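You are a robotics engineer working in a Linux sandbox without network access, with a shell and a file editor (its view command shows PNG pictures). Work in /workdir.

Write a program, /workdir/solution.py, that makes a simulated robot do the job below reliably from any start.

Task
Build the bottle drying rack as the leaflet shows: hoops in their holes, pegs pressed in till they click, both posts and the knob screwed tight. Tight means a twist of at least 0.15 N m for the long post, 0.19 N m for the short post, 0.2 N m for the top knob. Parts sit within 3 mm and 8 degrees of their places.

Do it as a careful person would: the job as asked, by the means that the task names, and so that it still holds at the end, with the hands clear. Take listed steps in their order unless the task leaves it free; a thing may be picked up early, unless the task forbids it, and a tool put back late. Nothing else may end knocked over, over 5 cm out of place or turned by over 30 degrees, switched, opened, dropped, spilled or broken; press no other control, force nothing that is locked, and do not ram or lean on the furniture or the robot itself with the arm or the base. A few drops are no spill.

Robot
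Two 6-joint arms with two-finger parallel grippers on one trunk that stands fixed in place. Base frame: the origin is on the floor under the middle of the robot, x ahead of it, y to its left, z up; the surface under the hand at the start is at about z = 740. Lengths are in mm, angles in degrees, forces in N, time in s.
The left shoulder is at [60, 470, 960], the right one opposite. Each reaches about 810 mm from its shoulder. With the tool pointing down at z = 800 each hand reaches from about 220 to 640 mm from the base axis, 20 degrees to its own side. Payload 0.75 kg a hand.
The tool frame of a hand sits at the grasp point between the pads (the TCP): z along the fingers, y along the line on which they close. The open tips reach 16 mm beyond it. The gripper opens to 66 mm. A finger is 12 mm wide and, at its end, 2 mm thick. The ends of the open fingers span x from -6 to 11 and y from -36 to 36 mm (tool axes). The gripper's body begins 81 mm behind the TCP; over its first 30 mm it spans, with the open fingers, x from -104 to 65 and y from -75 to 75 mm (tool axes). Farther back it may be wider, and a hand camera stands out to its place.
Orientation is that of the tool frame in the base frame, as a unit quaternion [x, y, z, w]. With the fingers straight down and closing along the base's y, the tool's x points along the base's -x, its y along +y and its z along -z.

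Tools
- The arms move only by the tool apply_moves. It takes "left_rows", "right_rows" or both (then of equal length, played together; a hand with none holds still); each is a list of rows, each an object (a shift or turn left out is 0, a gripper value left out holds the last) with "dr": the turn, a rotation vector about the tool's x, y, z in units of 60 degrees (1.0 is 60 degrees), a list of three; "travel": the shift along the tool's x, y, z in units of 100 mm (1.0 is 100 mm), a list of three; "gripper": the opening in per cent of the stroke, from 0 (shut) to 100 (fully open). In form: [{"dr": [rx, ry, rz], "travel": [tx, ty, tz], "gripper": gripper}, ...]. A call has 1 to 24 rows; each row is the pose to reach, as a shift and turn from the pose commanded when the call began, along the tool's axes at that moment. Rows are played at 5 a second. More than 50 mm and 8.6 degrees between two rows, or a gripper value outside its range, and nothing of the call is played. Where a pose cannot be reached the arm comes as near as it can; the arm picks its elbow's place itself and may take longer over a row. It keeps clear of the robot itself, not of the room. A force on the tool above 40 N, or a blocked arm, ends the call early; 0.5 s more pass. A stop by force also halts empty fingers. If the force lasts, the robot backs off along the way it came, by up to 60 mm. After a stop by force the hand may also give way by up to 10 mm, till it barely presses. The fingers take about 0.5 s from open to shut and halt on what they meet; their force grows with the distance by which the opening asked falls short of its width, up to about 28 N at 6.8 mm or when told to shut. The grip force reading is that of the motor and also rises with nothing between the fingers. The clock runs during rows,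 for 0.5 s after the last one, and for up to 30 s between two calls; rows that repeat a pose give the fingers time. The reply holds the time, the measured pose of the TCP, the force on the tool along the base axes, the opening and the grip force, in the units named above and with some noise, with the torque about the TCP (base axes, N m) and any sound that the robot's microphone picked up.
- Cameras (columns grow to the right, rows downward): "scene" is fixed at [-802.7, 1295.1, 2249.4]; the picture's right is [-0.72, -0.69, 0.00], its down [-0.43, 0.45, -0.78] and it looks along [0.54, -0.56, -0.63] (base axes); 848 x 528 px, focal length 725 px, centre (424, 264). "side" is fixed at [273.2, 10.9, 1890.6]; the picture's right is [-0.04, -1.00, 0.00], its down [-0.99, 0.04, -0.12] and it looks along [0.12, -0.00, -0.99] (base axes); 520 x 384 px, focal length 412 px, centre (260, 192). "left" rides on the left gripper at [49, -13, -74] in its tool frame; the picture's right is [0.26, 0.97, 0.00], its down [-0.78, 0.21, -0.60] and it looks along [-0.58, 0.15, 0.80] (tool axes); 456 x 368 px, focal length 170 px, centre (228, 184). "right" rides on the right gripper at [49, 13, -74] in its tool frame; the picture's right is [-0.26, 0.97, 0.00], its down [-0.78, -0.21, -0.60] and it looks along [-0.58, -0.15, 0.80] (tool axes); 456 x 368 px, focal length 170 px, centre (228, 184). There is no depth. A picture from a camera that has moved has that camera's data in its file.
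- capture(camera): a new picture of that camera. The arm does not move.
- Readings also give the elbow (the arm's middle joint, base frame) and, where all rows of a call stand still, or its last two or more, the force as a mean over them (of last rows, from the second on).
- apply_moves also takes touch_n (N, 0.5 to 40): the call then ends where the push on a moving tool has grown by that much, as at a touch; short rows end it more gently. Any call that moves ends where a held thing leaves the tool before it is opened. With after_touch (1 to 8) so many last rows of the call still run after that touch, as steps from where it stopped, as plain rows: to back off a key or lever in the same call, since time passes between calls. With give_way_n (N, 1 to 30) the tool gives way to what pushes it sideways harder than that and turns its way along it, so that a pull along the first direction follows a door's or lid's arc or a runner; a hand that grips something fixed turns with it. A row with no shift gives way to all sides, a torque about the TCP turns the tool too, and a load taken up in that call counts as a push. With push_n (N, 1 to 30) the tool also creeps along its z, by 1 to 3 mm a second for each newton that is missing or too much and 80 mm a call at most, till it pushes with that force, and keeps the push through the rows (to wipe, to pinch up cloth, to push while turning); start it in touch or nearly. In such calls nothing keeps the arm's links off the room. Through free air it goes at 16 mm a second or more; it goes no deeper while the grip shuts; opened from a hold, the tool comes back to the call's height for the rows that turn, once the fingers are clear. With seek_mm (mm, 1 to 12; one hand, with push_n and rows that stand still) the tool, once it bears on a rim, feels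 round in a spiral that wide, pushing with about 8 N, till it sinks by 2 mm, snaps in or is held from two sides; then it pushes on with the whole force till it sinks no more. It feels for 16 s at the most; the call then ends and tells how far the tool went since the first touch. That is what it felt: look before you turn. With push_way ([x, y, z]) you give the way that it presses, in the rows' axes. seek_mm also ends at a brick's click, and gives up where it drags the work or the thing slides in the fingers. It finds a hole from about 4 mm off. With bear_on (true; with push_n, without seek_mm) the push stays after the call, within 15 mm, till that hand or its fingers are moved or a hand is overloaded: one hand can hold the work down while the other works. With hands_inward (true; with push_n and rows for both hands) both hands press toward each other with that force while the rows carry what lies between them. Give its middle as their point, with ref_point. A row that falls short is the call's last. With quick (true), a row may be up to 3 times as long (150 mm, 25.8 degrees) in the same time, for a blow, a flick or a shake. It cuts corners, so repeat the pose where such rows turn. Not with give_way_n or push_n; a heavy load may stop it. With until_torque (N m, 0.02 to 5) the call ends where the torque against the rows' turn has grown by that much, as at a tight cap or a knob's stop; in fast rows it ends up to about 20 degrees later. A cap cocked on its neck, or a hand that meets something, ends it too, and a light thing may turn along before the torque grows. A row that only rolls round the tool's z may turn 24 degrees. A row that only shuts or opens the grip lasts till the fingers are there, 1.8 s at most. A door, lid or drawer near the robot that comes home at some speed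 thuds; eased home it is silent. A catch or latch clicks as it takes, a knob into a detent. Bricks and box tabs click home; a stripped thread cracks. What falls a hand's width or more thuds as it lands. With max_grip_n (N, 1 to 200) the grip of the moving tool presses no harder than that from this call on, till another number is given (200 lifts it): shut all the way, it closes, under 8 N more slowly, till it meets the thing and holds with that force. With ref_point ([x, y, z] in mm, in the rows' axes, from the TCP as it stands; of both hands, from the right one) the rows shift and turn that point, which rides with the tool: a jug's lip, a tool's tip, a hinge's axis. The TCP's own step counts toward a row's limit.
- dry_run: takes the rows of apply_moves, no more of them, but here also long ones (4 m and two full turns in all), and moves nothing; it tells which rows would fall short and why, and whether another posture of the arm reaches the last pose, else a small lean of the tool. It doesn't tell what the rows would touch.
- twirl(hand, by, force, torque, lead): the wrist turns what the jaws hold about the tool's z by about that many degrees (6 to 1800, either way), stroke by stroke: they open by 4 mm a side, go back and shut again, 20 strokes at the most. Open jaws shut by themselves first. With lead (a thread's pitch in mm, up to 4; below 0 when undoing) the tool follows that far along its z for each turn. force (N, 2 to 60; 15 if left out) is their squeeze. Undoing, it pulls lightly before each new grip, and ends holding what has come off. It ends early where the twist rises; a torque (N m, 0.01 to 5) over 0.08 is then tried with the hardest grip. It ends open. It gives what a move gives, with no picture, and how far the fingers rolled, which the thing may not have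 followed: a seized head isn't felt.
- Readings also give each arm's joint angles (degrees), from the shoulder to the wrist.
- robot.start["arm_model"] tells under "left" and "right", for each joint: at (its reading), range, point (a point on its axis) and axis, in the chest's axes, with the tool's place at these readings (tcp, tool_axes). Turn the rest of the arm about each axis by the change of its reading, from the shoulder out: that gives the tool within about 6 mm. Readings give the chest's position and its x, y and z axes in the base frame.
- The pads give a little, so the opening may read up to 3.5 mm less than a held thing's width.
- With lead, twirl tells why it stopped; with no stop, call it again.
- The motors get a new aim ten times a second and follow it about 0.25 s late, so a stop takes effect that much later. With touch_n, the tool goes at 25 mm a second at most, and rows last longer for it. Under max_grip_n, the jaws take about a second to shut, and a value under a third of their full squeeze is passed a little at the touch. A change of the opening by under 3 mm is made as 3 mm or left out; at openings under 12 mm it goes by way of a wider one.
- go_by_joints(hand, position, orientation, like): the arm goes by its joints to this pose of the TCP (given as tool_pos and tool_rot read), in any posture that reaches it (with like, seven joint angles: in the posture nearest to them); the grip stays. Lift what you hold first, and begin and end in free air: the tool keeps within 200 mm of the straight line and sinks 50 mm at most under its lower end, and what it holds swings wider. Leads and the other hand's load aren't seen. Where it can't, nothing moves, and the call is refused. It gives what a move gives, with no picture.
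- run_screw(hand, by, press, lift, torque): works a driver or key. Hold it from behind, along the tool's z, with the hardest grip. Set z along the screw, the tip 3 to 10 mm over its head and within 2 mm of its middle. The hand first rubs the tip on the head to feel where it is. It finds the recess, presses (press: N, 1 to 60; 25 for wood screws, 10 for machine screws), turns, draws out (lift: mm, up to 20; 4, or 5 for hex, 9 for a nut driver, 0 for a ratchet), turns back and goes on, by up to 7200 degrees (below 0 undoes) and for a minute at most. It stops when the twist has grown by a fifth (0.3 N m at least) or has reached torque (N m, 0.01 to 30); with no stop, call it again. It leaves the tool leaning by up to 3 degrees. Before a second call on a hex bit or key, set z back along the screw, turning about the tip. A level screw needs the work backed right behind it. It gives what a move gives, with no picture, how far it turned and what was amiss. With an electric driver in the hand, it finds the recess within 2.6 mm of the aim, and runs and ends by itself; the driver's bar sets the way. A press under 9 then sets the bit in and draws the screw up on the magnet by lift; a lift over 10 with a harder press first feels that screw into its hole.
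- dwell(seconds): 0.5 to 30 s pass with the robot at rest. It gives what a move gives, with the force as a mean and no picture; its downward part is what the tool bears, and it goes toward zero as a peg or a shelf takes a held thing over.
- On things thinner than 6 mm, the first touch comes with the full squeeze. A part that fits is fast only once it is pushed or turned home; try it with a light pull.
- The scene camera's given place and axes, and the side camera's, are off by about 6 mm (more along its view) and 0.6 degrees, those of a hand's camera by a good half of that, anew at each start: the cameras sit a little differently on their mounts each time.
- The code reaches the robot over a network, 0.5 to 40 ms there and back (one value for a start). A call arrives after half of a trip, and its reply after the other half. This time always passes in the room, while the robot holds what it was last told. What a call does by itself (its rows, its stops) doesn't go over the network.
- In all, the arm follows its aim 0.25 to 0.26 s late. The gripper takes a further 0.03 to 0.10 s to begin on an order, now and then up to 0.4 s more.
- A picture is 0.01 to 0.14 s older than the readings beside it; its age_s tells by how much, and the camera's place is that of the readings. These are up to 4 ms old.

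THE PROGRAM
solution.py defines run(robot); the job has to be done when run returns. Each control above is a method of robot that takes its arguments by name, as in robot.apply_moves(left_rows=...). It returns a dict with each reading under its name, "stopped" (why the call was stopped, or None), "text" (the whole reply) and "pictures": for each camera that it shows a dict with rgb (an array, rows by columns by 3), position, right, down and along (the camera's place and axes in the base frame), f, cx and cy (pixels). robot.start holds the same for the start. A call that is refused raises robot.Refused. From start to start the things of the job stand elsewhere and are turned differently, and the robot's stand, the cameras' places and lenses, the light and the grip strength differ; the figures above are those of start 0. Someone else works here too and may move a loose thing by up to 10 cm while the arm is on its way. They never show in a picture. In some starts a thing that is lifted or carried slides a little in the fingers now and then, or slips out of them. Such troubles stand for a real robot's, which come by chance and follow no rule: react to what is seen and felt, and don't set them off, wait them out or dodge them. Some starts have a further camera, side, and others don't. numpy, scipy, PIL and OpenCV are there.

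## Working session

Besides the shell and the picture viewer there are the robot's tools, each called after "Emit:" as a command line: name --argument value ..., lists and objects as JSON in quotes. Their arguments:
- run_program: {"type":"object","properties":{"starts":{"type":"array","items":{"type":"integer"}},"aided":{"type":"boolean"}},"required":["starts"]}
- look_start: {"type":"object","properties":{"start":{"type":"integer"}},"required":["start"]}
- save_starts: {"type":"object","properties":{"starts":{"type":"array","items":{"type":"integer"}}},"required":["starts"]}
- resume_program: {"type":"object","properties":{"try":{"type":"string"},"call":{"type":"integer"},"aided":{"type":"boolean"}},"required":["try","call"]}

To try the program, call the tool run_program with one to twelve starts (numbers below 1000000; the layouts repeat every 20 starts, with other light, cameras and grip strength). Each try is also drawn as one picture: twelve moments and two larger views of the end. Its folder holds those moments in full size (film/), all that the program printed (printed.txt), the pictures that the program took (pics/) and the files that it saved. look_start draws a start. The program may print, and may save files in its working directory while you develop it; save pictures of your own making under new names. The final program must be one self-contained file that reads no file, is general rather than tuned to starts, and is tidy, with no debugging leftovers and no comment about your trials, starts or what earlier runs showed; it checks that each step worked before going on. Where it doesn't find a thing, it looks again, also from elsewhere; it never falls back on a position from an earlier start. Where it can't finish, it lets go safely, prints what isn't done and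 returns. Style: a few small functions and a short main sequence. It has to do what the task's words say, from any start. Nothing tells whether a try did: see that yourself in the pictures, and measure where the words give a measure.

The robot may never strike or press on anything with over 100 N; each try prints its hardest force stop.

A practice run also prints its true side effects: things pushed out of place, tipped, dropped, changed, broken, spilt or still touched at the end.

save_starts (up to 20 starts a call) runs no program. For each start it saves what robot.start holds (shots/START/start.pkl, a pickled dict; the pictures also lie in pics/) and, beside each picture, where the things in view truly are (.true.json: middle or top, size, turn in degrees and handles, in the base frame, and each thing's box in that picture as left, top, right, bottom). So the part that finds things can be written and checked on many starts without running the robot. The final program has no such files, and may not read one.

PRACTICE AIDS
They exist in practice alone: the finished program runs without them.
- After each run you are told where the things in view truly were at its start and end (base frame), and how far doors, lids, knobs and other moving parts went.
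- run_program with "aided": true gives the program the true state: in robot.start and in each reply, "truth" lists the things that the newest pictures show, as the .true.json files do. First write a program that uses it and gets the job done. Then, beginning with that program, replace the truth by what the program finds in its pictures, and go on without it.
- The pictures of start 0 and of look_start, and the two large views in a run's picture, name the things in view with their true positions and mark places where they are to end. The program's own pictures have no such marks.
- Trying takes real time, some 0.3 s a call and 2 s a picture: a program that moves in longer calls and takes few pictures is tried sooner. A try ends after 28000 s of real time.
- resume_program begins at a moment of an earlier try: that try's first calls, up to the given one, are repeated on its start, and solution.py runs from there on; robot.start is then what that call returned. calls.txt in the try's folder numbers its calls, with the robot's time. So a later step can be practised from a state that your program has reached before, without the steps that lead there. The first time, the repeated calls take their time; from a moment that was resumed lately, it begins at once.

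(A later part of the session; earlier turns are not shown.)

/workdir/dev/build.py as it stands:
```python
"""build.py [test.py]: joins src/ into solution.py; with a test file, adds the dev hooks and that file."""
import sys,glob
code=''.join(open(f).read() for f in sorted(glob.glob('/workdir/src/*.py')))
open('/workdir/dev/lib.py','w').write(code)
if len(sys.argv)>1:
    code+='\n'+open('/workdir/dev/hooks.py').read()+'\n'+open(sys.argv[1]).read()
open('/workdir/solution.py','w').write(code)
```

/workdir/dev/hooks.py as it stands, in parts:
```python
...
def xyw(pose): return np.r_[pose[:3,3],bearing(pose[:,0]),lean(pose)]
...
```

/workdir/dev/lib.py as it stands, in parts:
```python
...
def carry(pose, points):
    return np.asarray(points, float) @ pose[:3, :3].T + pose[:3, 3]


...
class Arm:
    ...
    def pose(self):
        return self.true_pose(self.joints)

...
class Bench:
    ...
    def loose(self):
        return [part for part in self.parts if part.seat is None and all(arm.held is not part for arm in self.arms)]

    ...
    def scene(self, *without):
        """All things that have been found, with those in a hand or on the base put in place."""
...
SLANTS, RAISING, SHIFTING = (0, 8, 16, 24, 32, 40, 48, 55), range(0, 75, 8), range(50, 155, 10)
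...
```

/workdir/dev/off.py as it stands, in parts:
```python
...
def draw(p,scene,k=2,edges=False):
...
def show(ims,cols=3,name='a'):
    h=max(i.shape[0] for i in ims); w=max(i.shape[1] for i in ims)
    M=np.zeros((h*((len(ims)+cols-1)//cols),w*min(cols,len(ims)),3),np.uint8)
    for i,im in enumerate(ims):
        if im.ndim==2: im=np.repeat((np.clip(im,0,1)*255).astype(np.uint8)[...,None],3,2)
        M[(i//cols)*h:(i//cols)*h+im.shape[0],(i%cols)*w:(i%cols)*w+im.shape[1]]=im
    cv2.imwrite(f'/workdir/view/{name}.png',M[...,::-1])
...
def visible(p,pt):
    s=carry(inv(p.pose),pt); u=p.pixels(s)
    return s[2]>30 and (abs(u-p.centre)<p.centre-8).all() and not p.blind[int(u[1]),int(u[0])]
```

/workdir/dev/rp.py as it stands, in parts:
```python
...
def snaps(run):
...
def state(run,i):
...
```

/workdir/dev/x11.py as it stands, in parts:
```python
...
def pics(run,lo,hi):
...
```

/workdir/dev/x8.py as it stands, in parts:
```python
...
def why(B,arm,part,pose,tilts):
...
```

```bash
cd /workdir; cat src/65_base.py src/50_world.py
```

```text
# ------------------------------------------------------------------ drawing the base within reach
# Places on the table are complex numbers here; the base's pose is (centre, facing).

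PIVOT = 175.0  # the radius of gyration of the base's friction
CELL = 4.0
HANDLE_ROOM = 32.0


def flat(points):
    points = np.asarray(points, float)
    return points[..., 0] + 1j * points[..., 1]


def overreach(bench, centre, facing):
    """How far the hoops' slots, the pegs' slots and the stud lie beyond easy reach."""
    def distance(arm, place):
        return abs(centre + facing * place - flat(arm.shoulder))

    hoops = [np.minimum(*(distance(bench.left, flat(slot) + tilt) for tilt in (60j, -60j))) - 570
             for slot in HOOP_SLOTS]
    pegs = [distance(bench.left, flat(slot)) - 635 for slots in PEG_SLOTS.values() for slot in slots]
    return np.maximum([np.max(hoops, 0), np.max(pegs, 0), 2 * (distance(bench.right, flat(STUD)) - 525)], 0)


def slant_strain(arm, slot, facing):
    """How badly a hand that leans along the base gets to a slot: too far, or with the wrist straight."""
    way = facing * np.sign(((slot - flat(arm.shoulder)) / facing).real)
    wrist = slot - 0.75 * HAND * way - flat(arm.shoulder)
    level = np.minimum(abs(wrist) / (UPPER_ARM + FOREARM), 1)
    straight = 0.75 * level * np.cos(np.angle(way / wrist)) + 0.66 * np.sqrt(1 - level ** 2)
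    return ramp(level, .88, 1) + ramp(straight, .85, 1)


def hindrance(bench, centre, facing):
    """How much the base crowds parts that lie beside it, or stands amiss for setting a fallen hoop."""
    total = np.zeros(np.shape(centre))
    for part in bench.loose():
        if part.pose is not None and lean(part.pose) > 45:
            middle = carry(part.pose, part.middle)
            spot = (flat(middle) - centre) / facing
            if middle[2] < TABLE + FLOOR:
                total += 80 * ramp(np.maximum(abs(spot.real) - BASE_HALF[0], abs(spot.imag) - BASE_HALF[1]), 50, -10)
            if part in bench.hoops:
                slot = flat(next_seats(bench, [part], HOOP_SLOTS)[part][:, 3])
                arm = bench.left if abs(flat(middle - bench.left.shoulder)) < 690 else bench.right
                total += 120 * slant_strain(arm, centre + facing * slot, facing)
    return total


def free_space(bench):
    """A function that tells how far the base's outline is from other things and the table's edge."""
    taken = np.ones((400, 250), np.uint8)
    taken[:, :int((bench.area[0] - 4) / CELL)] = 0
    for thing in bench.scene(bench.base, *bench.seated()):
        points = carry(thing.pose, thing.skin)
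        cells = np.int32(np.round((points[points[:, 2] < TABLE + 60, :2] + (0, 800)) / CELL))
        if len(cells) and bench.ground(thing.place) < TABLE + FLOOR:
            cv2.fillConvexPoly(taken, cv2.convexHull(cells), 0)
    space = CELL * (cv2.distanceTransform(taken, cv2.DIST_L2, 5) - cv2.distanceTransform(1 - taken, cv2.DIST_L2, 5))
    corners = flat([(1, 1), (-1, 1), (-1, -1), (1, -1)] * np.array(BASE_HALF)) / CELL
    rim = np.concatenate([np.linspace(a, b, int(abs(b - a) / 5), endpoint=False)
                          for a, b in zip(corners, np.roll(corners, 1))])
    table = np.array([np.min([np.roll(space, (-round(at.imag), -round(at.real)), (0, 1)) for at in rim * facing], 0)
                      for facing in np.exp(1j * np.radians(np.arange(0, 180, 2)))])

    def clearance(centre, facing):
        cells = (centre + 800j) / CELL + (.5 + .5j)
        return table[np.int32(np.round(np.angle(facing, True) / 2)) % 90,
                     np.int32(cells.imag).clip(0, 399), np.int32(cells.real).clip(0, 249)]

    return clearance


def pulled(centre, facing, handle, move):
    """The base's pose after a point of it has been drawn along a straight line."""
    angle = np.angle(facing * handle / move)
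    swung = 2 * np.arctan(np.tan(angle / 2) * np.exp(-abs(move * handle) / (PIVOT ** 2 + abs(handle) ** 2)))
    after = facing * np.exp(1j * (swung - angle))
    return centre + move + (facing - after) * handle, after


def free_handles(bench):
    """The empty sockets and the stud or, once all are filled, the sockets of the short pegs."""
    places = [(x, y + 25) for x, y in HOOP_SLOTS[::2]] + [*PEG_SLOTS["orange"], *PEG_SLOTS["green"], STUD]
    seats = [part.seat[:2, 3] for part in bench.seated()]
    return flat([place for place in places if all(norm(seat - place) > 30 for seat in seats)] or PEG_SLOTS["orange"])


def next_pulls(bench, clearance, centre, facing):
    """All the pulls from these poses: (pose's index, handle, move, effort, centre, facing)."""
    handles = free_handles(bench)[:, None, None]
    moves = np.exp(1j * np.radians(np.arange(0, 360, 15)))[:, None] * np.arange(14, 170, 14)
    centre, facing = centre[:, None, None, None], facing[:, None, None, None]
    before, start = clearance(centre, facing), centre + facing * handles
    reach = np.min([np.maximum(abs(start - flat(arm.shoulder)), abs(start + moves - flat(arm.shoulder)))
                    for arm in bench.arms], 0)
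    centre, facing = pulled(centre, facing, handles, moves)
    room = np.minimum.accumulate(clearance(centre, facing), axis=-1)
    effort = 4 + abs(moves) / 100 + 0.4 * np.maximum(20 - room, 0) + np.maximum(reach - 620, 0) / 10
    chosen = node, handle, way, length = np.nonzero((room >= np.minimum(before - 1, 6)) & (reach < 660))
    return node, handles[handle, 0, 0], moves[way, length], effort[chosen], centre[chosen], facing[chosen]


def best_pulls(bench, needs):
    """Searches the chains of pulls. Returns the first pulls (handle, move) that help, best first."""
    clearance, cheapest = free_space(bench), np.full((40, 80, 36), np.inf)
    centre, facing, effort = flat([bench.base.place]), flat([bench.base.pose[:, 0]]), np.zeros(1)
    now, firsts, found = (needs @ overreach(bench, centre, facing) + hindrance(bench, centre, facing))[0], None, {}
    while len(centre):
        node, handle, move, more, centre, facing = next_pulls(bench, clearance, centre, facing)
        firsts, effort = np.c_[handle, move] if firsts is None else firsts[node], effort[node] + more
        costs = effort + needs @ overreach(bench, centre, facing) + hindrance(bench, centre, facing)
        order = np.argsort(costs)
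        for index in order[:1000]:
            if costs[index] < found.get(tuple(firsts[index]), now):
                found[tuple(firsts[index])] = costs[index]
        cells = np.ravel_multi_index(np.int32([centre.real // 24, centre.imag // 24, np.angle(facing, True) // 10]),
                                     cheapest.shape, mode="wrap")
        keep = order[np.unique(cells[order], return_index=True)[1]]
        keep = keep[effort[keep] + 4 < np.minimum(cheapest.flat[cells[keep]], min(found.values(), default=now))]
        cheapest.flat[cells[keep]] = effort[keep]
        centre, facing, effort, firsts = centre[keep], facing[keep], effort[keep], firsts[keep]
    return sorted(found, key=found.get)


def pull_grip(bench, handle, move):
    """The arm and the pose in the base's axes in which it can best make a pull, or None."""
    base, options = bench.base, []
    spot = shift(handle.real, handle.imag, FLOOR + 7)
    for arm, heading, tilt, flip in itertools.product(bench.arms, range(0, 360, 15),
                                                      (0, 12, 24, 36), (0, 180)):
        grasp = spot @ downward(heading, tilt, flip) @ shift(-3, 0, -12)
        hand = base.pose @ grasp
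        ends = [hand, shift(move.real, move.imag) @ hand]
        if (tilt or not flip) and all(arm.reaches(end, 5) and arm.reaches(end @ shift(z=-CLEAR), 2) for end in ends):
            across = abs(np.sin(np.angle(flat(hand[:, 1]) / move)))
            options.append((max(awkwardness(arm, end) for end in ends) + tilt / 15 + 2 * across, arm, grasp))
    after = pulled(flat(base.place), flat(base.pose[:, 0]), handle, move)[1] / flat(base.pose[:, 0])
    swung = base.pose @ spot @ turn(z=-np.angle(after, True)) @ inv(spot)
    points = np.concatenate([base.skin, *(carry(part.seat, part.skin) for part in bench.seated())])
    points = carry(base.pose, points[(norm(points - spot[:3, 3], axis=1) > 14) & (points[:, 2] > RIM + 1)])
    own, others = cKDTree(points), bench.obstacles(base, *bench.seated())
    for _, arm, grasp in sorted(options, key=lambda option: option[0])[:40]:
        hands = way_in(base.pose @ grasp)
        if (gap(own, hands + [swung @ grasp], hand_skin(HANDLE_ROOM)) > 7 and
                gap(others, [shift(step.real, step.imag) @ hands[0] for step in np.linspace(0, move, 5)],
                    hand_skin(HANDLE_ROOM)) > 12):
            return arm, grasp
    return None


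def view_base(bench, arm, roll=0.0):
    travel(bench, arm, view_pose(arm, bench.base.place, 270, roll))
    locate_base(bench, [arm.look()])


def drag(bench, arm, grasp, move):
    """Takes the base by a socket or the stud and draws it along."""
    base = bench.base
    approach(bench, arm, base, grasp, HANDLE_ROOM)
    arm.grip(0)
    if not 4 < arm.opening < 21:
        raise Moved(base)
    start, handle = arm.pose, flat(carry(grasp, (3, 0, 12)))
    goal = shift(move.real, move.imag) @ start
    arm.play(line(start, goal, 7))
    lag = flat(goal[:, 3] - arm.pose[:, 3])
    arm.play(line(goal, shift(lag.real, lag.imag) @ goal, 7))
    centre, facing = pulled(flat(base.place), flat(base.pose[:, 0]), handle, flat(arm.pose[:, 3] - start[:, 3]))
    base.pose = shift(centre.real, centre.imag, TABLE) @ turn(z=np.angle(facing, True))
    let_go(arm)
    view_base(bench, arm)


def arrange(bench, needs):
    """Draws the base to where the arms reach its hoop slots, peg slots and stud, as far as needed."""
    visited = []
    while len(visited) < 16 and not any(arm.held for arm in bench.arms):
        pose = centre, facing = flat(bench.base.place), flat(bench.base.pose[:, 0])
        strain = overreach(bench, *pose) @ np.round(needs) + hindrance(bench, *pose)
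        if not strain or any(abs(centre - c) + PIVOT * abs(facing - f) < 10 for c, f in visited[:-1]):
            return
        if not visited:
            clear_way(bench)
        visited.append(pose)
        for handle, move in best_pulls(bench, needs)[:30]:
            grip = pull_grip(bench, handle, move)
            if grip:
                drag(bench, *grip, move)
                break
        else:
            return


# ------------------------------------------------------------------ what is on the table

Grip = collections.namedtuple("Grip", "height width heading aside out", defaults=(0, 0, 0))
HOOP_GRIPS = [Grip(75, 11, 90), Grip(45, 56.6), *(Grip(z, 6.6, 0, y) for z in (45, 25) for y in (25, -25))]
PROPPED = [shift(z=6) @ turn(z=way) @ turn(y=20) @ turn(z=-way) for way in range(0, 360, 45)]  # on something's edge
PEG_GRIPS = {"orange": [Grip(z, 12) for z in (77, 55, 33)], "green": [Grip(z, 12) for z in (95, 132, 68, 40)]}


class Part(Thing):
    """A part of the rack. Its origin is at its foot, its seat is its pose on the base."""

    def __init__(self, name, shape, period, grips, rest, rise=0.0):
        super().__init__(name, shape)
        self.period = period  # it looks the same after such a turn about its axis
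        self.grips = grips    # where it can be held, the best first
        self.rest = rest      # its axis' height when it lies on its side
        self.rise = rise      # what it adds to the tower's height
        self.middle = np.array([0, 0, HUB / 2 if period == 90 else max(grips).height * 0.6])
        self.ends = [np.eye(4), shift(z=np.ptp(shape[0][0][:, 2]) + 2 * shape[0][0][:, 2].min()) @ turn(y=180)]
        self.girth = max(norm(points[:, :2], axis=1).max() for points, _ in shape)

    def width(self, grasp):
        """Its thickness between the fingers."""
        return min(self.grips, key=lambda grip: abs(wrap(bearing(grasp[:, 1]) - 90 - grip.heading, 180))
                   + abs(grasp[1, 3] - grip.aside)).width


class Bench:
    """The arms and all that is known of the table."""

    def __init__(self, robot):
        self.arms = self.right, self.left = Arm(robot, "right"), Arm(robot, "left")
        self.base, self.leaflet = Thing("rack base", base_shape()), Thing("leaflet", leaflet_shape())
        self.mat, self.insert = Thing("mat", tray_shape(*MAT_HALF)), Thing("insert", insert_shape())
        self.hoops = [Part("hoop", hoop_shape(), 180, HOOP_GRIPS, 4.5) for _ in HOOP_SLOTS]
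        self.pegs = {colour: [Part(f"{colour} peg", peg_shape(colour), 10, PEG_GRIPS[colour], 7) for _ in slots]
                     for colour, slots in PEG_SLOTS.items()}
        self.posts = [Part(name, post_shape(name), 10, [Grip(z, 26) for z in (top - 8, top / 2, 12)], 13, top)
                      for name, top in POST_BODY.items()]
        self.crowns = [Part(f"{colour} crown", crown_shape(colour), 90,
                            [Grip(18.5, 31), Grip(20, 6.4, 45, 0, tip - 6)], None, HUB)
                       for colour, (_, tip) in CROWN_ARM.items()]
        self.knob = Part("top knob", knob_shape(), 10, [Grip(29, 32)], 16)
        self.tower = [*self.crowns, self.knob, *self.posts]
        self.parts = [*self.hoops, *self.pegs["orange"], *self.pegs["green"], *self.tower]
        self.area = None

    def loose(self):
        return [part for part in self.parts if part.seat is None and all(arm.held is not part for arm in self.arms)]

    def seated(self):
        return [part for part in self.parts if part.seat is not None]

    def arms_for(self, part):
        """The arms that can set a part, first the one on whose side it is laid out."""
        return [self.right] if part in self.tower else [self.left, self.right]

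    def other(self, arm):
        return self.left if arm is self.right else self.right

    def half(self, arm):
        """The part of the table that an arm searches, as (x, x, y, y)."""
        near, _, right, left = self.area
        return (near + 15, 780, -100, left) if arm is self.left else (near + 15, 780, right, 100)

    def scene(self, *without):
        """All things that have been found, with those in a hand or on the base put in place."""
        for part in self.seated():
            part.pose = self.base.pose @ part.seat
        for arm in self.arms:
            if arm.held:
                arm.held.pose = arm.pose @ inv(arm.grasp)
        things = [self.base, self.leaflet, self.mat, self.insert, *self.parts]
        return [thing for thing in things if thing.pose is not None and thing not in without]

    def tower_seat(self):
        """The seat of the tower's next part."""
        return shift(*STUD, FLOOR + sum(part.rise for part in self.seated()))

    def ground(self, point):
        """The height of the surface at a point."""
        tower = self.base.pose @ self.tower_seat()
        if norm(tower[:2, 3] - point[:2]) < 13:
            return tower[2, 3]
        floors = (self.base, BASE_HALF, FLOOR), (self.mat, MAT_HALF, 5), (self.insert, INSERT_HALF, 5)
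        for thing, half, top in floors:
            if thing.pose is not None and (abs(carry(inv(thing.pose), point)[:2]) < half).all():
                return TABLE + top
        return TABLE

    def obstacles(self, *without, over=TABLE):
        points = np.concatenate([carry(thing.pose, thing.skin) for thing in self.scene(*without)])
        return cKDTree(points[points[:, 2] > over + 5], balanced_tree=False)


def gap(obstacles, poses, points, enough=20.0):
    """How near these points of the tool frame come to the obstacles in any of the poses."""
    moved = np.concatenate([carry(pose, points) for pose in poses])
    moved = moved[moved[:, 2] < obstacles.maxes[2] + enough]
    return obstacles.query(moved, distance_upper_bound=enough)[0].min(initial=enough)


def stances(part, floor):
    """The ways a part may stand or lie, each with the turns to try and its look-alikes."""
    likes = part.ends[:1] if part.rest else part.ends[:1] + PROPPED
    yield shift(z=floor), np.arange(0, part.period, 10 if part.period == 10 else 6), likes
    if part.rest:
        likes = [shift(z=along) @ end for along in (0, 9, -9) for end in part.ends]
        yield shift(-part.middle[2], 0, floor + part.rest) @ turn(y=90), np.arange(0, 360, 8), likes


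def likeness(bench, part, pose, pictures):
    """Fits a part to the pictures, starting from a pose. Returns how well it matches, and its pose."""
    trial, views = Thing(part.name, part.shape, pose), [copy.copy(picture) for picture in pictures]
    share, length = fit(views, bench.scene(part) + [trial], about(trial), (), (8, 7, 5, 4, 3, 2, 2))[trial]
    return share * ramp(length, 20, 60), trial.pose


def locate(bench, part, pictures, area, floor):
    """Searches the pictures for a part, standing or lying. Returns how sure the best find is, and its pose."""
    best = 0, None
    for stance, yaws, ends in stances(part, floor):
        for score, pose in search(pictures, part.shape, stance, yaws, area, bench.scene(part), count=5):
            for end in ends if score > 0.35 and best[0] < 0.7 else ():
                guess = shift(z=bench.ground(carry(pose, part.middle)) - floor) @ pose @ end
                share, found = likeness(bench, part, guess, pictures)
                if share * score ** 0.5 > best[0]:
                    best = share * score ** 0.5, found
        if best[0] > 0.7:
            break
    return best


def locate_base(bench, pictures):
    """Fits the base where it is thought to be or, failing that, where the pictures show it."""
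    def poses():
        yield base.pose
        for _, pose in search(pictures, base.shape, shift(z=TABLE), np.arange(0, 360, 4),
                              (250, 720, -350, 350), slack=6):
            yield pose

    base, before = bench.base, bench.base.pose
    for base.pose in poses():
        trials = [copy.copy(picture) for picture in pictures]
        share, length = fit(trials, bench.scene(), about(base, ON_TABLE), (), (14, 10, 8, 5, 3, 2, 2), STEADY)[base]
        if share > 0.6 and length > 100:
            return
    base.pose = before
    raise Moved(base)


def table_area(pictures):
    """The table top's extent as (x, x, y, y), from where the colour of wood sets in most sharply."""
    xs, ys = np.arange(140, 780, 4.0), np.arange(-820, 820, 4.0)
    wood = layer([(picture, np.float32(~picture.blind)) for picture in pictures], "wood", TABLE, xs, ys, 0) ** 4
    ahead = np.convolve(wood[abs(ys) < 450].mean(0), [1, 1, 0, -1, -1], "same")
    across = np.convolve(wood[:, xs > 300].mean(1), [1, 1, 0, -1, -1], "same")
    return (xs[np.argmax(ahead * (xs > 150) * (xs < 360))], xs[-1],
            ys[np.argmax(across * (abs(ys + 630) < 170))], ys[np.argmin(across * (abs(ys - 600) < 200))])


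def place_fixtures(bench, pictures):
    """Finds the leaflet and the two trays, and the tray's tint in each camera."""
    foot = [(block((0, 100), (-210, 210), (0, 1)), "paper")]
    bench.leaflet.pose = search(pictures, foot, shift(z=TABLE), np.arange(-40, 40, 2), (520, 820, -300, 300),
                                [bench.base])[0][1]
    for arm, tray, area in ((bench.left, bench.insert, (300, 600, 120, 540)),
                            (bench.right, bench.mat, (300, 600, -580, -200))):
        own = [picture for picture in pictures if picture.arm is arm]
        tray.pose = search(own, tray.shape[:1], shift(z=TABLE), np.arange(-180, 0, 3), area, [bench.base])[0][1]
        fit(own, bench.scene(), about(tray, ON_TABLE), [bench.base], (8, 5, 3))
        inside = [picture.blueness()[(paint(picture, [tray])[0] >= 0) & ~picture.blind] for picture in own]
        arm.cast = float(np.median(np.concatenate(inside)))
```

```bash
cd /workdir; sed -n 44,125p runs/035_start325/log.txt | cut -c1-190; cat dev/rp.py | head -60; cat dev/x8.py
```

```text
 107   203    grip ('tips', array([804.8, 804.7]))
 109   206   pick -> F [-0.2  0.5 -2.5] T -0.02 open 10.8 
 109   206   pecks hoop
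 110   209      !! ['heard: thud'] None
 110   209    SABOTAGE hoop 0.40 [374. 189. 932.]
 110   209    grip ('tips', array([916.6, 916.3]))
 111   210   TROUBLE in travel dropped
 111   210  recover 1
 143   263    hunt -> ('hoop', '0.89', array([380., 257., 754., -46.,  89.]), [([360.0, 224.0, 755.0], -45.0, 90), ([363.0, 25.0, 795.0], -180.0, 0), ([403.0, 26.0, 795.0], -179.0, 0)]) 
 145   277    other_way_round -> ('short post', 0, False, [273, 107, 273, 188, 29, 45]) 
 145   277   locate_parts -> [('hoop', array([380., 257., 754., -46.,  89.])), ('short post', array([ 485., -641.,  750., -122.,   89.]))] base [ 461.7  -13.4  739.3 -178.2    0.3] cpu10
 145   277  recover -> ok cpu11
 145   277   plan -> none 
 145   277   plan -> none 
 145   277     plan -> none 
 145   277     plan -> none 
 145   277     plan -> none 
 145   277     plan -> none 
 145   277     plan -> none 
 145   277     plan -> none 
 145   277     plan -> none 
 145   277     plan -> none 
 145   277     plan -> none 
 145   277     plan -> none 
 145   277     plan -> none 
 145   277     plan -> none 
 145   277     plan -> none 
 145   277    plan -> none 
 145   277    plan -> none 
 145   277   bring_near -> ('hoop', False) 
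 145   277    pick ('left', 'orange peg', array([424.1, 195.5, 746.6,  56.4,   0.2]), 'tilt 50', array([-7.,  0., 83.]))
 148   298     glance orange peg 0.81/81 d[ 1.1 -0.1 -0.5  3.7]
 150   300     glance orange peg 0.85/202 d[ 0.4  0.2 -0.5  1.1]
 154   306     grip ('tips', array([815.8, 816. ]))
 156   309    pick -> F [ 0.  -0.4 -2.1] T -0.04 open 10.8 
 156   309    put_down [519.7 362.9 747.  102.2  90. ]
 157   312        !! ['heard: thud'] None
 157   312      SABOTAGE orange peg 0.15 [429. 207. 968.]
 157   312      grip ('tips', array([956. , 954.2]))
 158   313     TROUBLE in travel dropped
 158   313  recover 2
 190   367    hunt -> ('orange peg', '0.99', array([457., 227., 755.,  22.,  90.]), [([461.0, 326.0, 789.0], -103.0, 0), ([445.0, 258.0, 789.0], -103.0, 0), ([432.0, 250.0, 753.0], -126.0, 9
 192   381    other_way_round -> ('orange peg', 0, False, [248, 72, 252, 90, 81, 88]) 
 195   390    other_way_round -> ('short post', 0, False, [276, 60, 276, 195, 19, 195]) 
 195   390   locate_parts -> [('hoop', array([381., 256., 750., -92.,  88.])), ('orange peg', array([457., 227., 755.,  22.,  90.])), ('short post', array([ 484., -641.,  750., -147.,   90.]
 195   390  recover -> ok cpu11
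 195   390   plan -> none 
 195   390   plan -> none 
 195   390     plan -> none 
 195   390     plan -> none 
 195   390     plan -> none 
 195   390     plan -> none 
 195   390     plan -> none 
 195   390     plan -> none 
 195   390     plan -> none 
 195   390     plan -> none 
 195   390    plan -> none 
 195   390    plan -> none 
 195   390   bring_near -> ('hoop', False) 
 195   390    pick ('left', 'orange peg', array([438.1, 265. , 747.4,  61.9,   0.2]), 'tilt 70', array([-8.,  0., 80.]))
 199   412     glance orange peg 0.97/75 d[ 0.9  0.1 -0.9  2.1]
 201   413     glance orange peg 0.97/169 d[0.5 0.  0.  0.5]
 202   415     grip ('tips', array([817.8, 817.9]))
 204   418    pick -> F [ 2.4 -2.6 -2.7] T 0.01 open 10.8 
 204   418    put_down [519.9 364.4 747.  102.4  90. ]
 207   427     check_grip -> ('orange peg 0.95/128 d[0.7 2.9 4.3 1.1]', 'slid', array([-4.3, -1.3,  2.7]), '1') 
 210   432     push foot [200.7 335.   -2.9]
 211   434     push -> foot [200.5 335.3  -4.2]F [-9.6  2.  21.8] T 0.02 open 10.8 
 214   438    put_down -> done 
 214   438   bring_near -> ('orange peg', True) cpu8
 214   438   plan -> none 
 214   438   plan -> none 
 214   438     plan -> none 
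 214   438     plan -> none 
 214   438     plan -> none 
 214   438     plan -> none 
 214   438     plan -> none 
 214   438     plan -> none 
 214   438    plan -> none 
 214   438    plan -> none 
 214   438   bring_near -> ('hoop', False) 
 214   438  TROUBLE in set_hoop no hoop is to be had
"""replays a run with its own code and keeps the state at each capture; state(run, call) gives it in today's lib"""
from off import *
import os,types
def path(run): return glob.glob(f'/workdir/runs/{run}')[0]
_C={}
def calls(run):
    if run not in _C: _C.clear(); _C[run]=pickle.load(open(path(run)+'/log.pkl','rb'))
    return _C[run]
def snap(B):
    T=[B.base,B.leaflet,B.mat,B.insert,*B.parts]
    return dict(poses=[t.pose for t in T],seats=[p.seat for p in B.parts],area=B.area,arms={a.name:(a.offsets,a.mount,a.cast,B.parts.index(a.held) if a.held else None,a.grasp) for a in (B.left,B.right)})
def snaps(run):
    f=path(run)+'/snaps.pkl'
    if not os.path.exists(f):
        C=calls(run); M=types.ModuleType('m'); os.chdir('/tmp'); exec(open(path(run)+'/solution.py').read(),M.__dict__); S={}; box=[]
        init=M.Bench.__init__
        def keep(s,r): init(s,r); box.append(s)
        M.Bench.__init__=keep; M.Rec.save=lambda s:None
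        class R:
            start=C[0][2]; Refused=KeyError; i=0
            def __getattr__(s,n):
                def g(**k):
                    s.i+=1; assert C[s.i][0]==n
                    if n=='capture': S[s.i]=snap(box[0])
                    return C[s.i][2]
                return g
        M.run(R()); pickle.dump(S,open(f,'wb'))
    return pickle.load(open(f,'rb'))
def state(run,i):
    C=calls(run); s=snaps(run)[i]
    class R: start=C[0][2]
    B=Bench(R); B.area=s['area']
    for t,p in zip([B.base,B.leaflet,B.mat,B.insert,*B.parts],s['poses']): t.pose=p
    for p,seat in zip(B.parts,s['seats']):
        if seat is not None: p.seat=seat; p.carrier=p if p in B.hoops else B.base
    for a in B.arms:
        a.offsets,a.mount,a.cast,h,a.grasp=s['arms'][a.name]; a.held=None if h is None else B.parts[h]; a.width=a.held and a.held.width(a.grasp); a.read(next(c[2] for c in C[i::-1] if a.name+'_tool_pos' in c[2]))
    a=B.left if C[i][1]['camera']=='left' else B.right
    p=Picture(C[i][2]['pictures'][a.name],a); p.n=i; p.truth=C[i][2].get('truth')
    return B,a,p
from rp import *
def why(B,arm,part,pose,tilts):
    obstacles,ground=surroundings(B,part,pose); out={}
    for cost,grasp in grasps(part,tilts):
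        pts=hand_skin(part.width(grasp)+JAW_ROOM)
        for v in turned(part,pose):
            hand=v@grasp
            if not arm.reaches(hand,4): continue
            low=(pts@hand[2,:3]).min()+hand[2,3]-ground
            r=arm.reaches(hand@shift(z=-CLEAR),1) and arm.reaches(shift(z=CLEAR)@hand,1)
            g=gap(obstacles,way_in(hand),pts,14)
            k=(part.width(grasp),round(180-lean(grasp)))
            s=(min(low,0)+min(g-4,0)+r,round(low,1),r,round(g,1))
            out[k]=max(out.get(k,(-999,)),s)
    print(part,arm.name,'ground',ground,{k:v[1:] for k,v in sorted(out.items())})
if __name__=='__main__':
  np.set_printoptions(legacy='1.25')
  for run,i,tilts in (('028_start260',150,SLANTS+tuple(SHIFTING)),('028_start262',660,SLANTS),('028_start273',670,SLANTS)):
    S=snaps(run); j=min(k for k in S if k>=i); B,_,_=state(run,j)
    part=[p for p in B.loose() if p.pose is not None and ('hoop' in p.name and lean(p.pose)>45 or 'blue' in p.name)][0]
    print(sorted({round(180-lean(g)) for _,g in grasps(part,tilts)}), xyw(B.leaflet.pose))
    why(B,B.right,part,part.pose,tilts)
```

```bash
cd /workdir; sed -n 376,410p runs/035_start321/log.txt | cut -c1-220; ls runs/035_start321/pics | tail -5; ls runs/035_start321/film; cat dev/x11.py; cat dev/off.py
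```

```text
 611  1068    glance yellow crown 0.97/474 d[ 0.1 -0.1 -0.1  0.1]
 613  1072    grip ('tips', array([746.7, 746.4]))
 615  1075   pick -> F [-0.7  0.  -2. ] T -0.03 open 30.7 
 615  1075   pecks yellow crown
 617  1080    SABOTAGE yellow crown 0.88 [406. -71. 916.]
 617  1080    grip ('tips', array([900.1, 900.6]))
 618  1081   TROUBLE in travel dropped
 618  1081  recover 1
 650  1136    hunt -> ('yellow crown', '0.28', array([ 466., -162.,  767.,   12.,   15.]), [([467.0, -160.0, 766.0], -77.0, 165)]) 
 650  1136    hunt -> ('yellow crown', '0.28', array([ 466., -162.,  767.,   12.,   15.]), [([467.0, -160.0, 766.0], -77.0, 165)]) 
 652  1148    other_way_round -> ('short post', 0, False, [232, 91, 96, 169, 170, 17]) 
 652  1148   locate_parts -> [('yellow crown', None), ('short post', array([ 425., -473.,  752.,  -19.,   89.]))] base [371.3  32.5 740.9 -92.5   0.2] cpu8
 652  1148  recover -> ok cpu9
 652  1148   best_pulls -> ((0, 0, 1), array([371.3,  32.5, 740.9, -92.5,   0.2]), array([36. ,  0. ,  2.2]), 0) 
 652  1148  TROUBLE in set_crown no yellow crown is to be seen
 652  1148  recover 2
 684  1201    hunt -> ('yellow crown', '0.36', array([ 466., -163.,  768.,   12.,   13.]), [([467.0, -160.0, 766.0], -77.0, 165)]) cpu5
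 684  1201    hunt -> ('yellow crown', '0.36', array([ 466., -163.,  768.,   12.,   13.]), [([467.0, -160.0, 766.0], -77.0, 165)]) cpu5
 686  1219    other_way_round -> ('short post', 0, False, [239, 69, 74, 172, 54, 172]) 
 686  1219   locate_parts -> [('yellow crown', None), ('short post', array([ 426., -473.,  752.,  -30.,   89.]))] base [371.2  32.3 741.  -92.5   0.3] cpu13
 686  1219  recover -> ok cpu14
 686  1219   best_pulls -> ((0, 0, 1), array([371.2,  32.3, 741. , -92.5,   0.3]), array([36.2,  0. ,  1.6]), 0) 
 686  1219  TROUBLE in set_crown no yellow crown is to be seen
 686  1219  recover 3
 718  1273    hunt -> ('yellow crown', '0.31', array([ 466., -162.,  767.,   12.,   17.]), [([467.0, -160.0, 766.0], -77.0, 165)]) 
 718  1273    hunt -> ('yellow crown', '0.31', array([ 466., -162.,  767.,   12.,   17.]), [([467.0, -160.0, 766.0], -77.0, 165)]) 
 720  1285    other_way_round -> ('short post', 0, False, [206, 44, 80, 179, 47, 29]) 
 720  1285   locate_parts -> [('yellow crown', None), ('short post', array([ 426., -473.,  753.,  -43.,   90.]))] base [371.1  32.5 741.1 -92.5   0.3] cpu8
 720  1285  recover -> ok cpu9
 720  1285   best_pulls -> ((0, 0, 1), array([371.1,  32.5, 741.1, -92.5,   0.3]), array([36. ,  0. ,  1.7]), 0) 
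 720  1285  TROUBLE in set_crown no yellow crown is to be seen
 720  1285  recover 4
 752  1339    hunt -> ('yellow crown', '0.29', array([ 466., -162.,  767.,   13.,   14.]), [([467.0, -160.0, 766.0], -77.0, 165)]) 
 752  1339    hunt -> ('yellow crown', '0.29', array([ 466., -162.,  767.,   13.,   14.]), [([467.0, -160.0, 766.0], -77.0, 165)]) 
 754  1353    other_way_round -> ('short post', 0, False, [211, 56, 65, 179, 31, 25]) 
840_left.png
842_left.json
842_left.png
845_right.json
845_right.png
00_0s.png
01_40s.png
02_80s.png
03_171s.png
04_241s.png
05_348s.png
06_487s.png
07_678s.png
08_879s.png
09_1084s.png
10_1285s.png
11_1433s.png
from rp import *
def pics(run,lo,hi):
    C=calls(run); idx=[i for i in range(lo,hi) if C[i][0]=='capture']
    B,_,_=state(run,idx[-1]); P=[]
    for i in idx:
        a=B.left if C[i][1]['camera']=='left' else B.right
        a.read(next(c[2] for c in C[i::-1] if a.name+'_tool_pos' in c[2])); P.append(Picture(C[i][2]['pictures'][a.name],a)); P[-1].n=i
    locate_base(B,P)
    for p in P: p.mask_room(B.area)
    return B,P
if __name__=='__main__':
  ims=[]
  for run,lo,hi,pt in (('029_start273',385,417,(373,-62,770)),('029_start283',460,491,(418,-177,816))):
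    B,P=pics(run,lo,hi)
    for p in [p for p in P if visible(p,pt)][:4]:
        ims+=[crop(p,pt,50,3),crop(p,pt,50,3,p.tint('grey')*255)[...,None].repeat(3,2)]
        u=p.project(np.array(pt,float)).astype(int); print(p.n,p.arm.name,p.rgb[u[1],u[0]],(p.blueness()-p.arm.cast)[u[1],u[0]].round(2),p.arm.cast)
        m=(paint(p,[B.base])[0]==0); print(np.median(p.rgb[m],0),'%.2f'%np.median((p.blueness()-p.arm.cast)[m]))
  show(ims,4)
"""offline helpers"""
import sys,pickle,time,glob; sys.path.insert(0,'/workdir/dev')
from lib import *
import lib
np.set_printoptions(precision=1,suppress=True,linewidth=200)
def load(run):
    C=pickle.load(open(glob.glob(f'/workdir/runs/{run}*/log.pkl')[0] if not run.endswith('.pkl') else run,'rb'))
    class R: start=C[0][2]
    global B; B=lib.B=Bench(R); A={'left':B.left,'right':B.right}; P=[]; truth={}
    for i,(n,k,r) in enumerate(C):
        if 'left_tool_pos' in r:
            for a in A.values(): a.read(r)
        if n=='capture' and k['camera'] in A:
            a=A[k['camera']]; p=Picture(r['pictures'][a.name],a); p.n=i; p.truth=r.get('truth'); P.append(p)
    return C,A,P
def draw(p,scene,k=2,edges=False):
    im=cv2.resize(p.rgb.astype(np.uint8),None,fx=k,fy=k,interpolation=cv2.INTER_CUBIC)
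    for (t,c),(pts,pl,nr) in outline(p,scene,set(scene)).items():
        miss,clear=find_edges(p,c,pl,nr,2)
        for q,m,cl in zip(pl,miss,clear):
            cv2.circle(im,tuple(np.round(((q+.5)*k-.5)*16).astype(int)),10,(255,0,255) if cl and abs(m)<1 else (255,0,0),-1,cv2.LINE_AA,4)
    cs,_=cv2.findContours(cv2.resize(p.blind.astype(np.uint8),None,fx=k,fy=k,interpolation=cv2.INTER_NEAREST),cv2.RETR_LIST,cv2.CHAIN_APPROX_NONE)
    cv2.drawContours(im,cs,-1,(0,255,255),1)
    cv2.putText(im,str(getattr(p,'n','')),(3,14),0,.5,(255,255,0),1)
    return im
def show(ims,cols=3,name='a'):
    h=max(i.shape[0] for i in ims); w=max(i.shape[1] for i in ims)
    M=np.zeros((h*((len(ims)+cols-1)//cols),w*min(cols,len(ims)),3),np.uint8)
    for i,im in enumerate(ims):
        if im.ndim==2: im=np.repeat((np.clip(im,0,1)*255).astype(np.uint8)[...,None],3,2)
        M[(i//cols)*h:(i//cols)*h+im.shape[0],(i%cols)*w:(i%cols)*w+im.shape[1]]=im
    cv2.imwrite(f'/workdir/view/{name}.png',M[...,::-1])
def xyw(pose): return np.r_[pose[:3,3],bearing(pose[:,0]),lean(pose)]
def calibrated(run):
    C,A,P=load(run); base=B.base; views=[]
    for p in P:
        if sum(v.arm is p.arm for v in views)<6 and sight_base(p,base) is not None: views.append(p)
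    B.fingers={a:sight_fingers(a,[p for p in views if p.arm is a]) for a in A.values()}
    solve_offsets(views,B.fingers,[base])
    for p in P: p.place()
    return C,A,P,base
def truths(C,name): return [t for t in C[0][2]['truth'] if t['name']==name]
def crop(p,pt,r=40,k=3,im=None):
    u=p.project(np.array(pt,float)); im=p.rgb if im is None else im
    return cv2.resize(cv2.getRectSubPix(im.astype(np.float32),(2*r,2*r),(float(u[0]),float(u[1]))),None,fx=k,fy=k,interpolation=cv2.INTER_CUBIC).clip(0,255).astype(np.uint8)
def visible(p,pt):
    s=carry(inv(p.pose),pt); u=p.pixels(s)
    return s[2]>30 and (abs(u-p.centre)<p.centre-8).all() and not p.blind[int(u[1]),int(u[0])]
```

```bash
cd /workdir/dev; python3 build.py dev/t0.py >/dev/null 2>&1 || (cd ..; python3 dev/build.py dev/t0.py); cat > x16.py <<'E'
from x8 import *
from x11 import pics
np.set_printoptions(legacy='1.25')
run='035_start325'
S=snaps(run); j=min(k for k in S if k>=216); B,_,_=state(run,j)
part=[p for p in B.loose() if p.pose is not None and 'hoop' in p.name][0]
print(xyw(part.pose), part.pose.round(2), xyw(B.insert.pose), xyw(B.base.pose), B.area)
for p in B.loose(): print(p, xyw(p.pose))
for arm in B.arms:
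    why(B,arm,part,part.pose,SLANTS); why(B,arm,part,part.pose,SHIFTING)
B,P=pics(run,216,250)
pt=carry(part.pose,part.middle)
show([draw(p,B.scene(),1) for p in P if visible(p,pt)][:6],3)
E
python3 x16.py
```

```text
[381.2 255.9 750.  -91.9  88.2] [[ -0.    0.7  -0.7 381.2]
 [ -0.   -0.7  -0.7 255.9]
 [ -1.    0.    0.  750. ]
 [  0.    0.    0.    1. ]] [ 413.6  269.6  740.5 -102.2    0. ] [ 461.7  -13.5  739.4 -178.2    0.3] (240.0, 776.0, -672.0, 520.0)
hoop [381.2 255.9 750.  -91.9  88.2]
orange peg [457.1 226.8 754.6  22.3  89.8]
orange peg [452.9 333.1 747.3  -0.5   0.1]
orange peg [520.4 364.3 753.2 -93.5  90.5]
green peg [491.5 182.  746.6   4.5   0.4]
green peg [506.4 249.8 747.2  -7.2   0.4]
green peg [521.6 317.6 746.8  -3.6   0.3]
yellow crown [ 406.3 -343.7  745.4   75.3    0. ]
blue crown [ 452.9 -467.9  744.9   50.4    0.1]
top knob [ 611.5 -233.   738.9   -0.7    0.1]
long post [ 527.1 -336.5  744.6    5.8    0.3]
short post [ 484.4 -640.9  749.9 -146.9   90.1]
hoop right ground 745.0 {}
hoop right ground 745.0 {}
hoop left ground 745.0 {(56.6, 32): (-16.9, False, 1.3), (56.6, 40): (-2.2, False, 1.8), (56.6, 48): (-0.2, False, 3.1), (56.6, 55): (0.5, True, 5.3)}
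hoop left ground 745.0 {(6.6, 50): (4.5, True, 2.6), (6.6, 60): (4.6, True, 5.8), (6.6, 70): (4.8, True, 8.9), (6.6, 80): (5.0, True, 11.7), (6.6, 90): (4.9, True, 14.0), (6.6, 100): (4.2, True, 13.0), (6.6, 110): (1.7, True, 14.0), (6.6, 120): (0.6, True, 9.5), (6.6, 130): (0.9, True, 0.9), (6.6, 140): (-10.1, True, 0.4), (6.6, 150): (-28.2, True, 0.4), (11, 120): (-73.3, True, 0.9), (11, 130): (-73.1, True, 1.7), (11, 140): (-72.8, True, 1.6), (11, 150): (-72.6, True, 1.1), (56.6, 50): (0.0, True, 3.9), (56.6, 60): (1.0, True, 6.6), (56.6, 70): (4.2, True, 13.3), (56.6, 80): (4.4, True, 14.0), (56.6, 90): (4.5, True, 14.0), (56.6, 100): (4.3, True, 14.0), (56.6, 110): (1.8, True, 14.0), (56.6, 120): (0.7, True, 9.6), (56.6, 130): (3.9, True, 1.0), (56.6, 140): (-10.7, True, 0.5), (56.6, 150): (-28.8, True, 0.6)}
```

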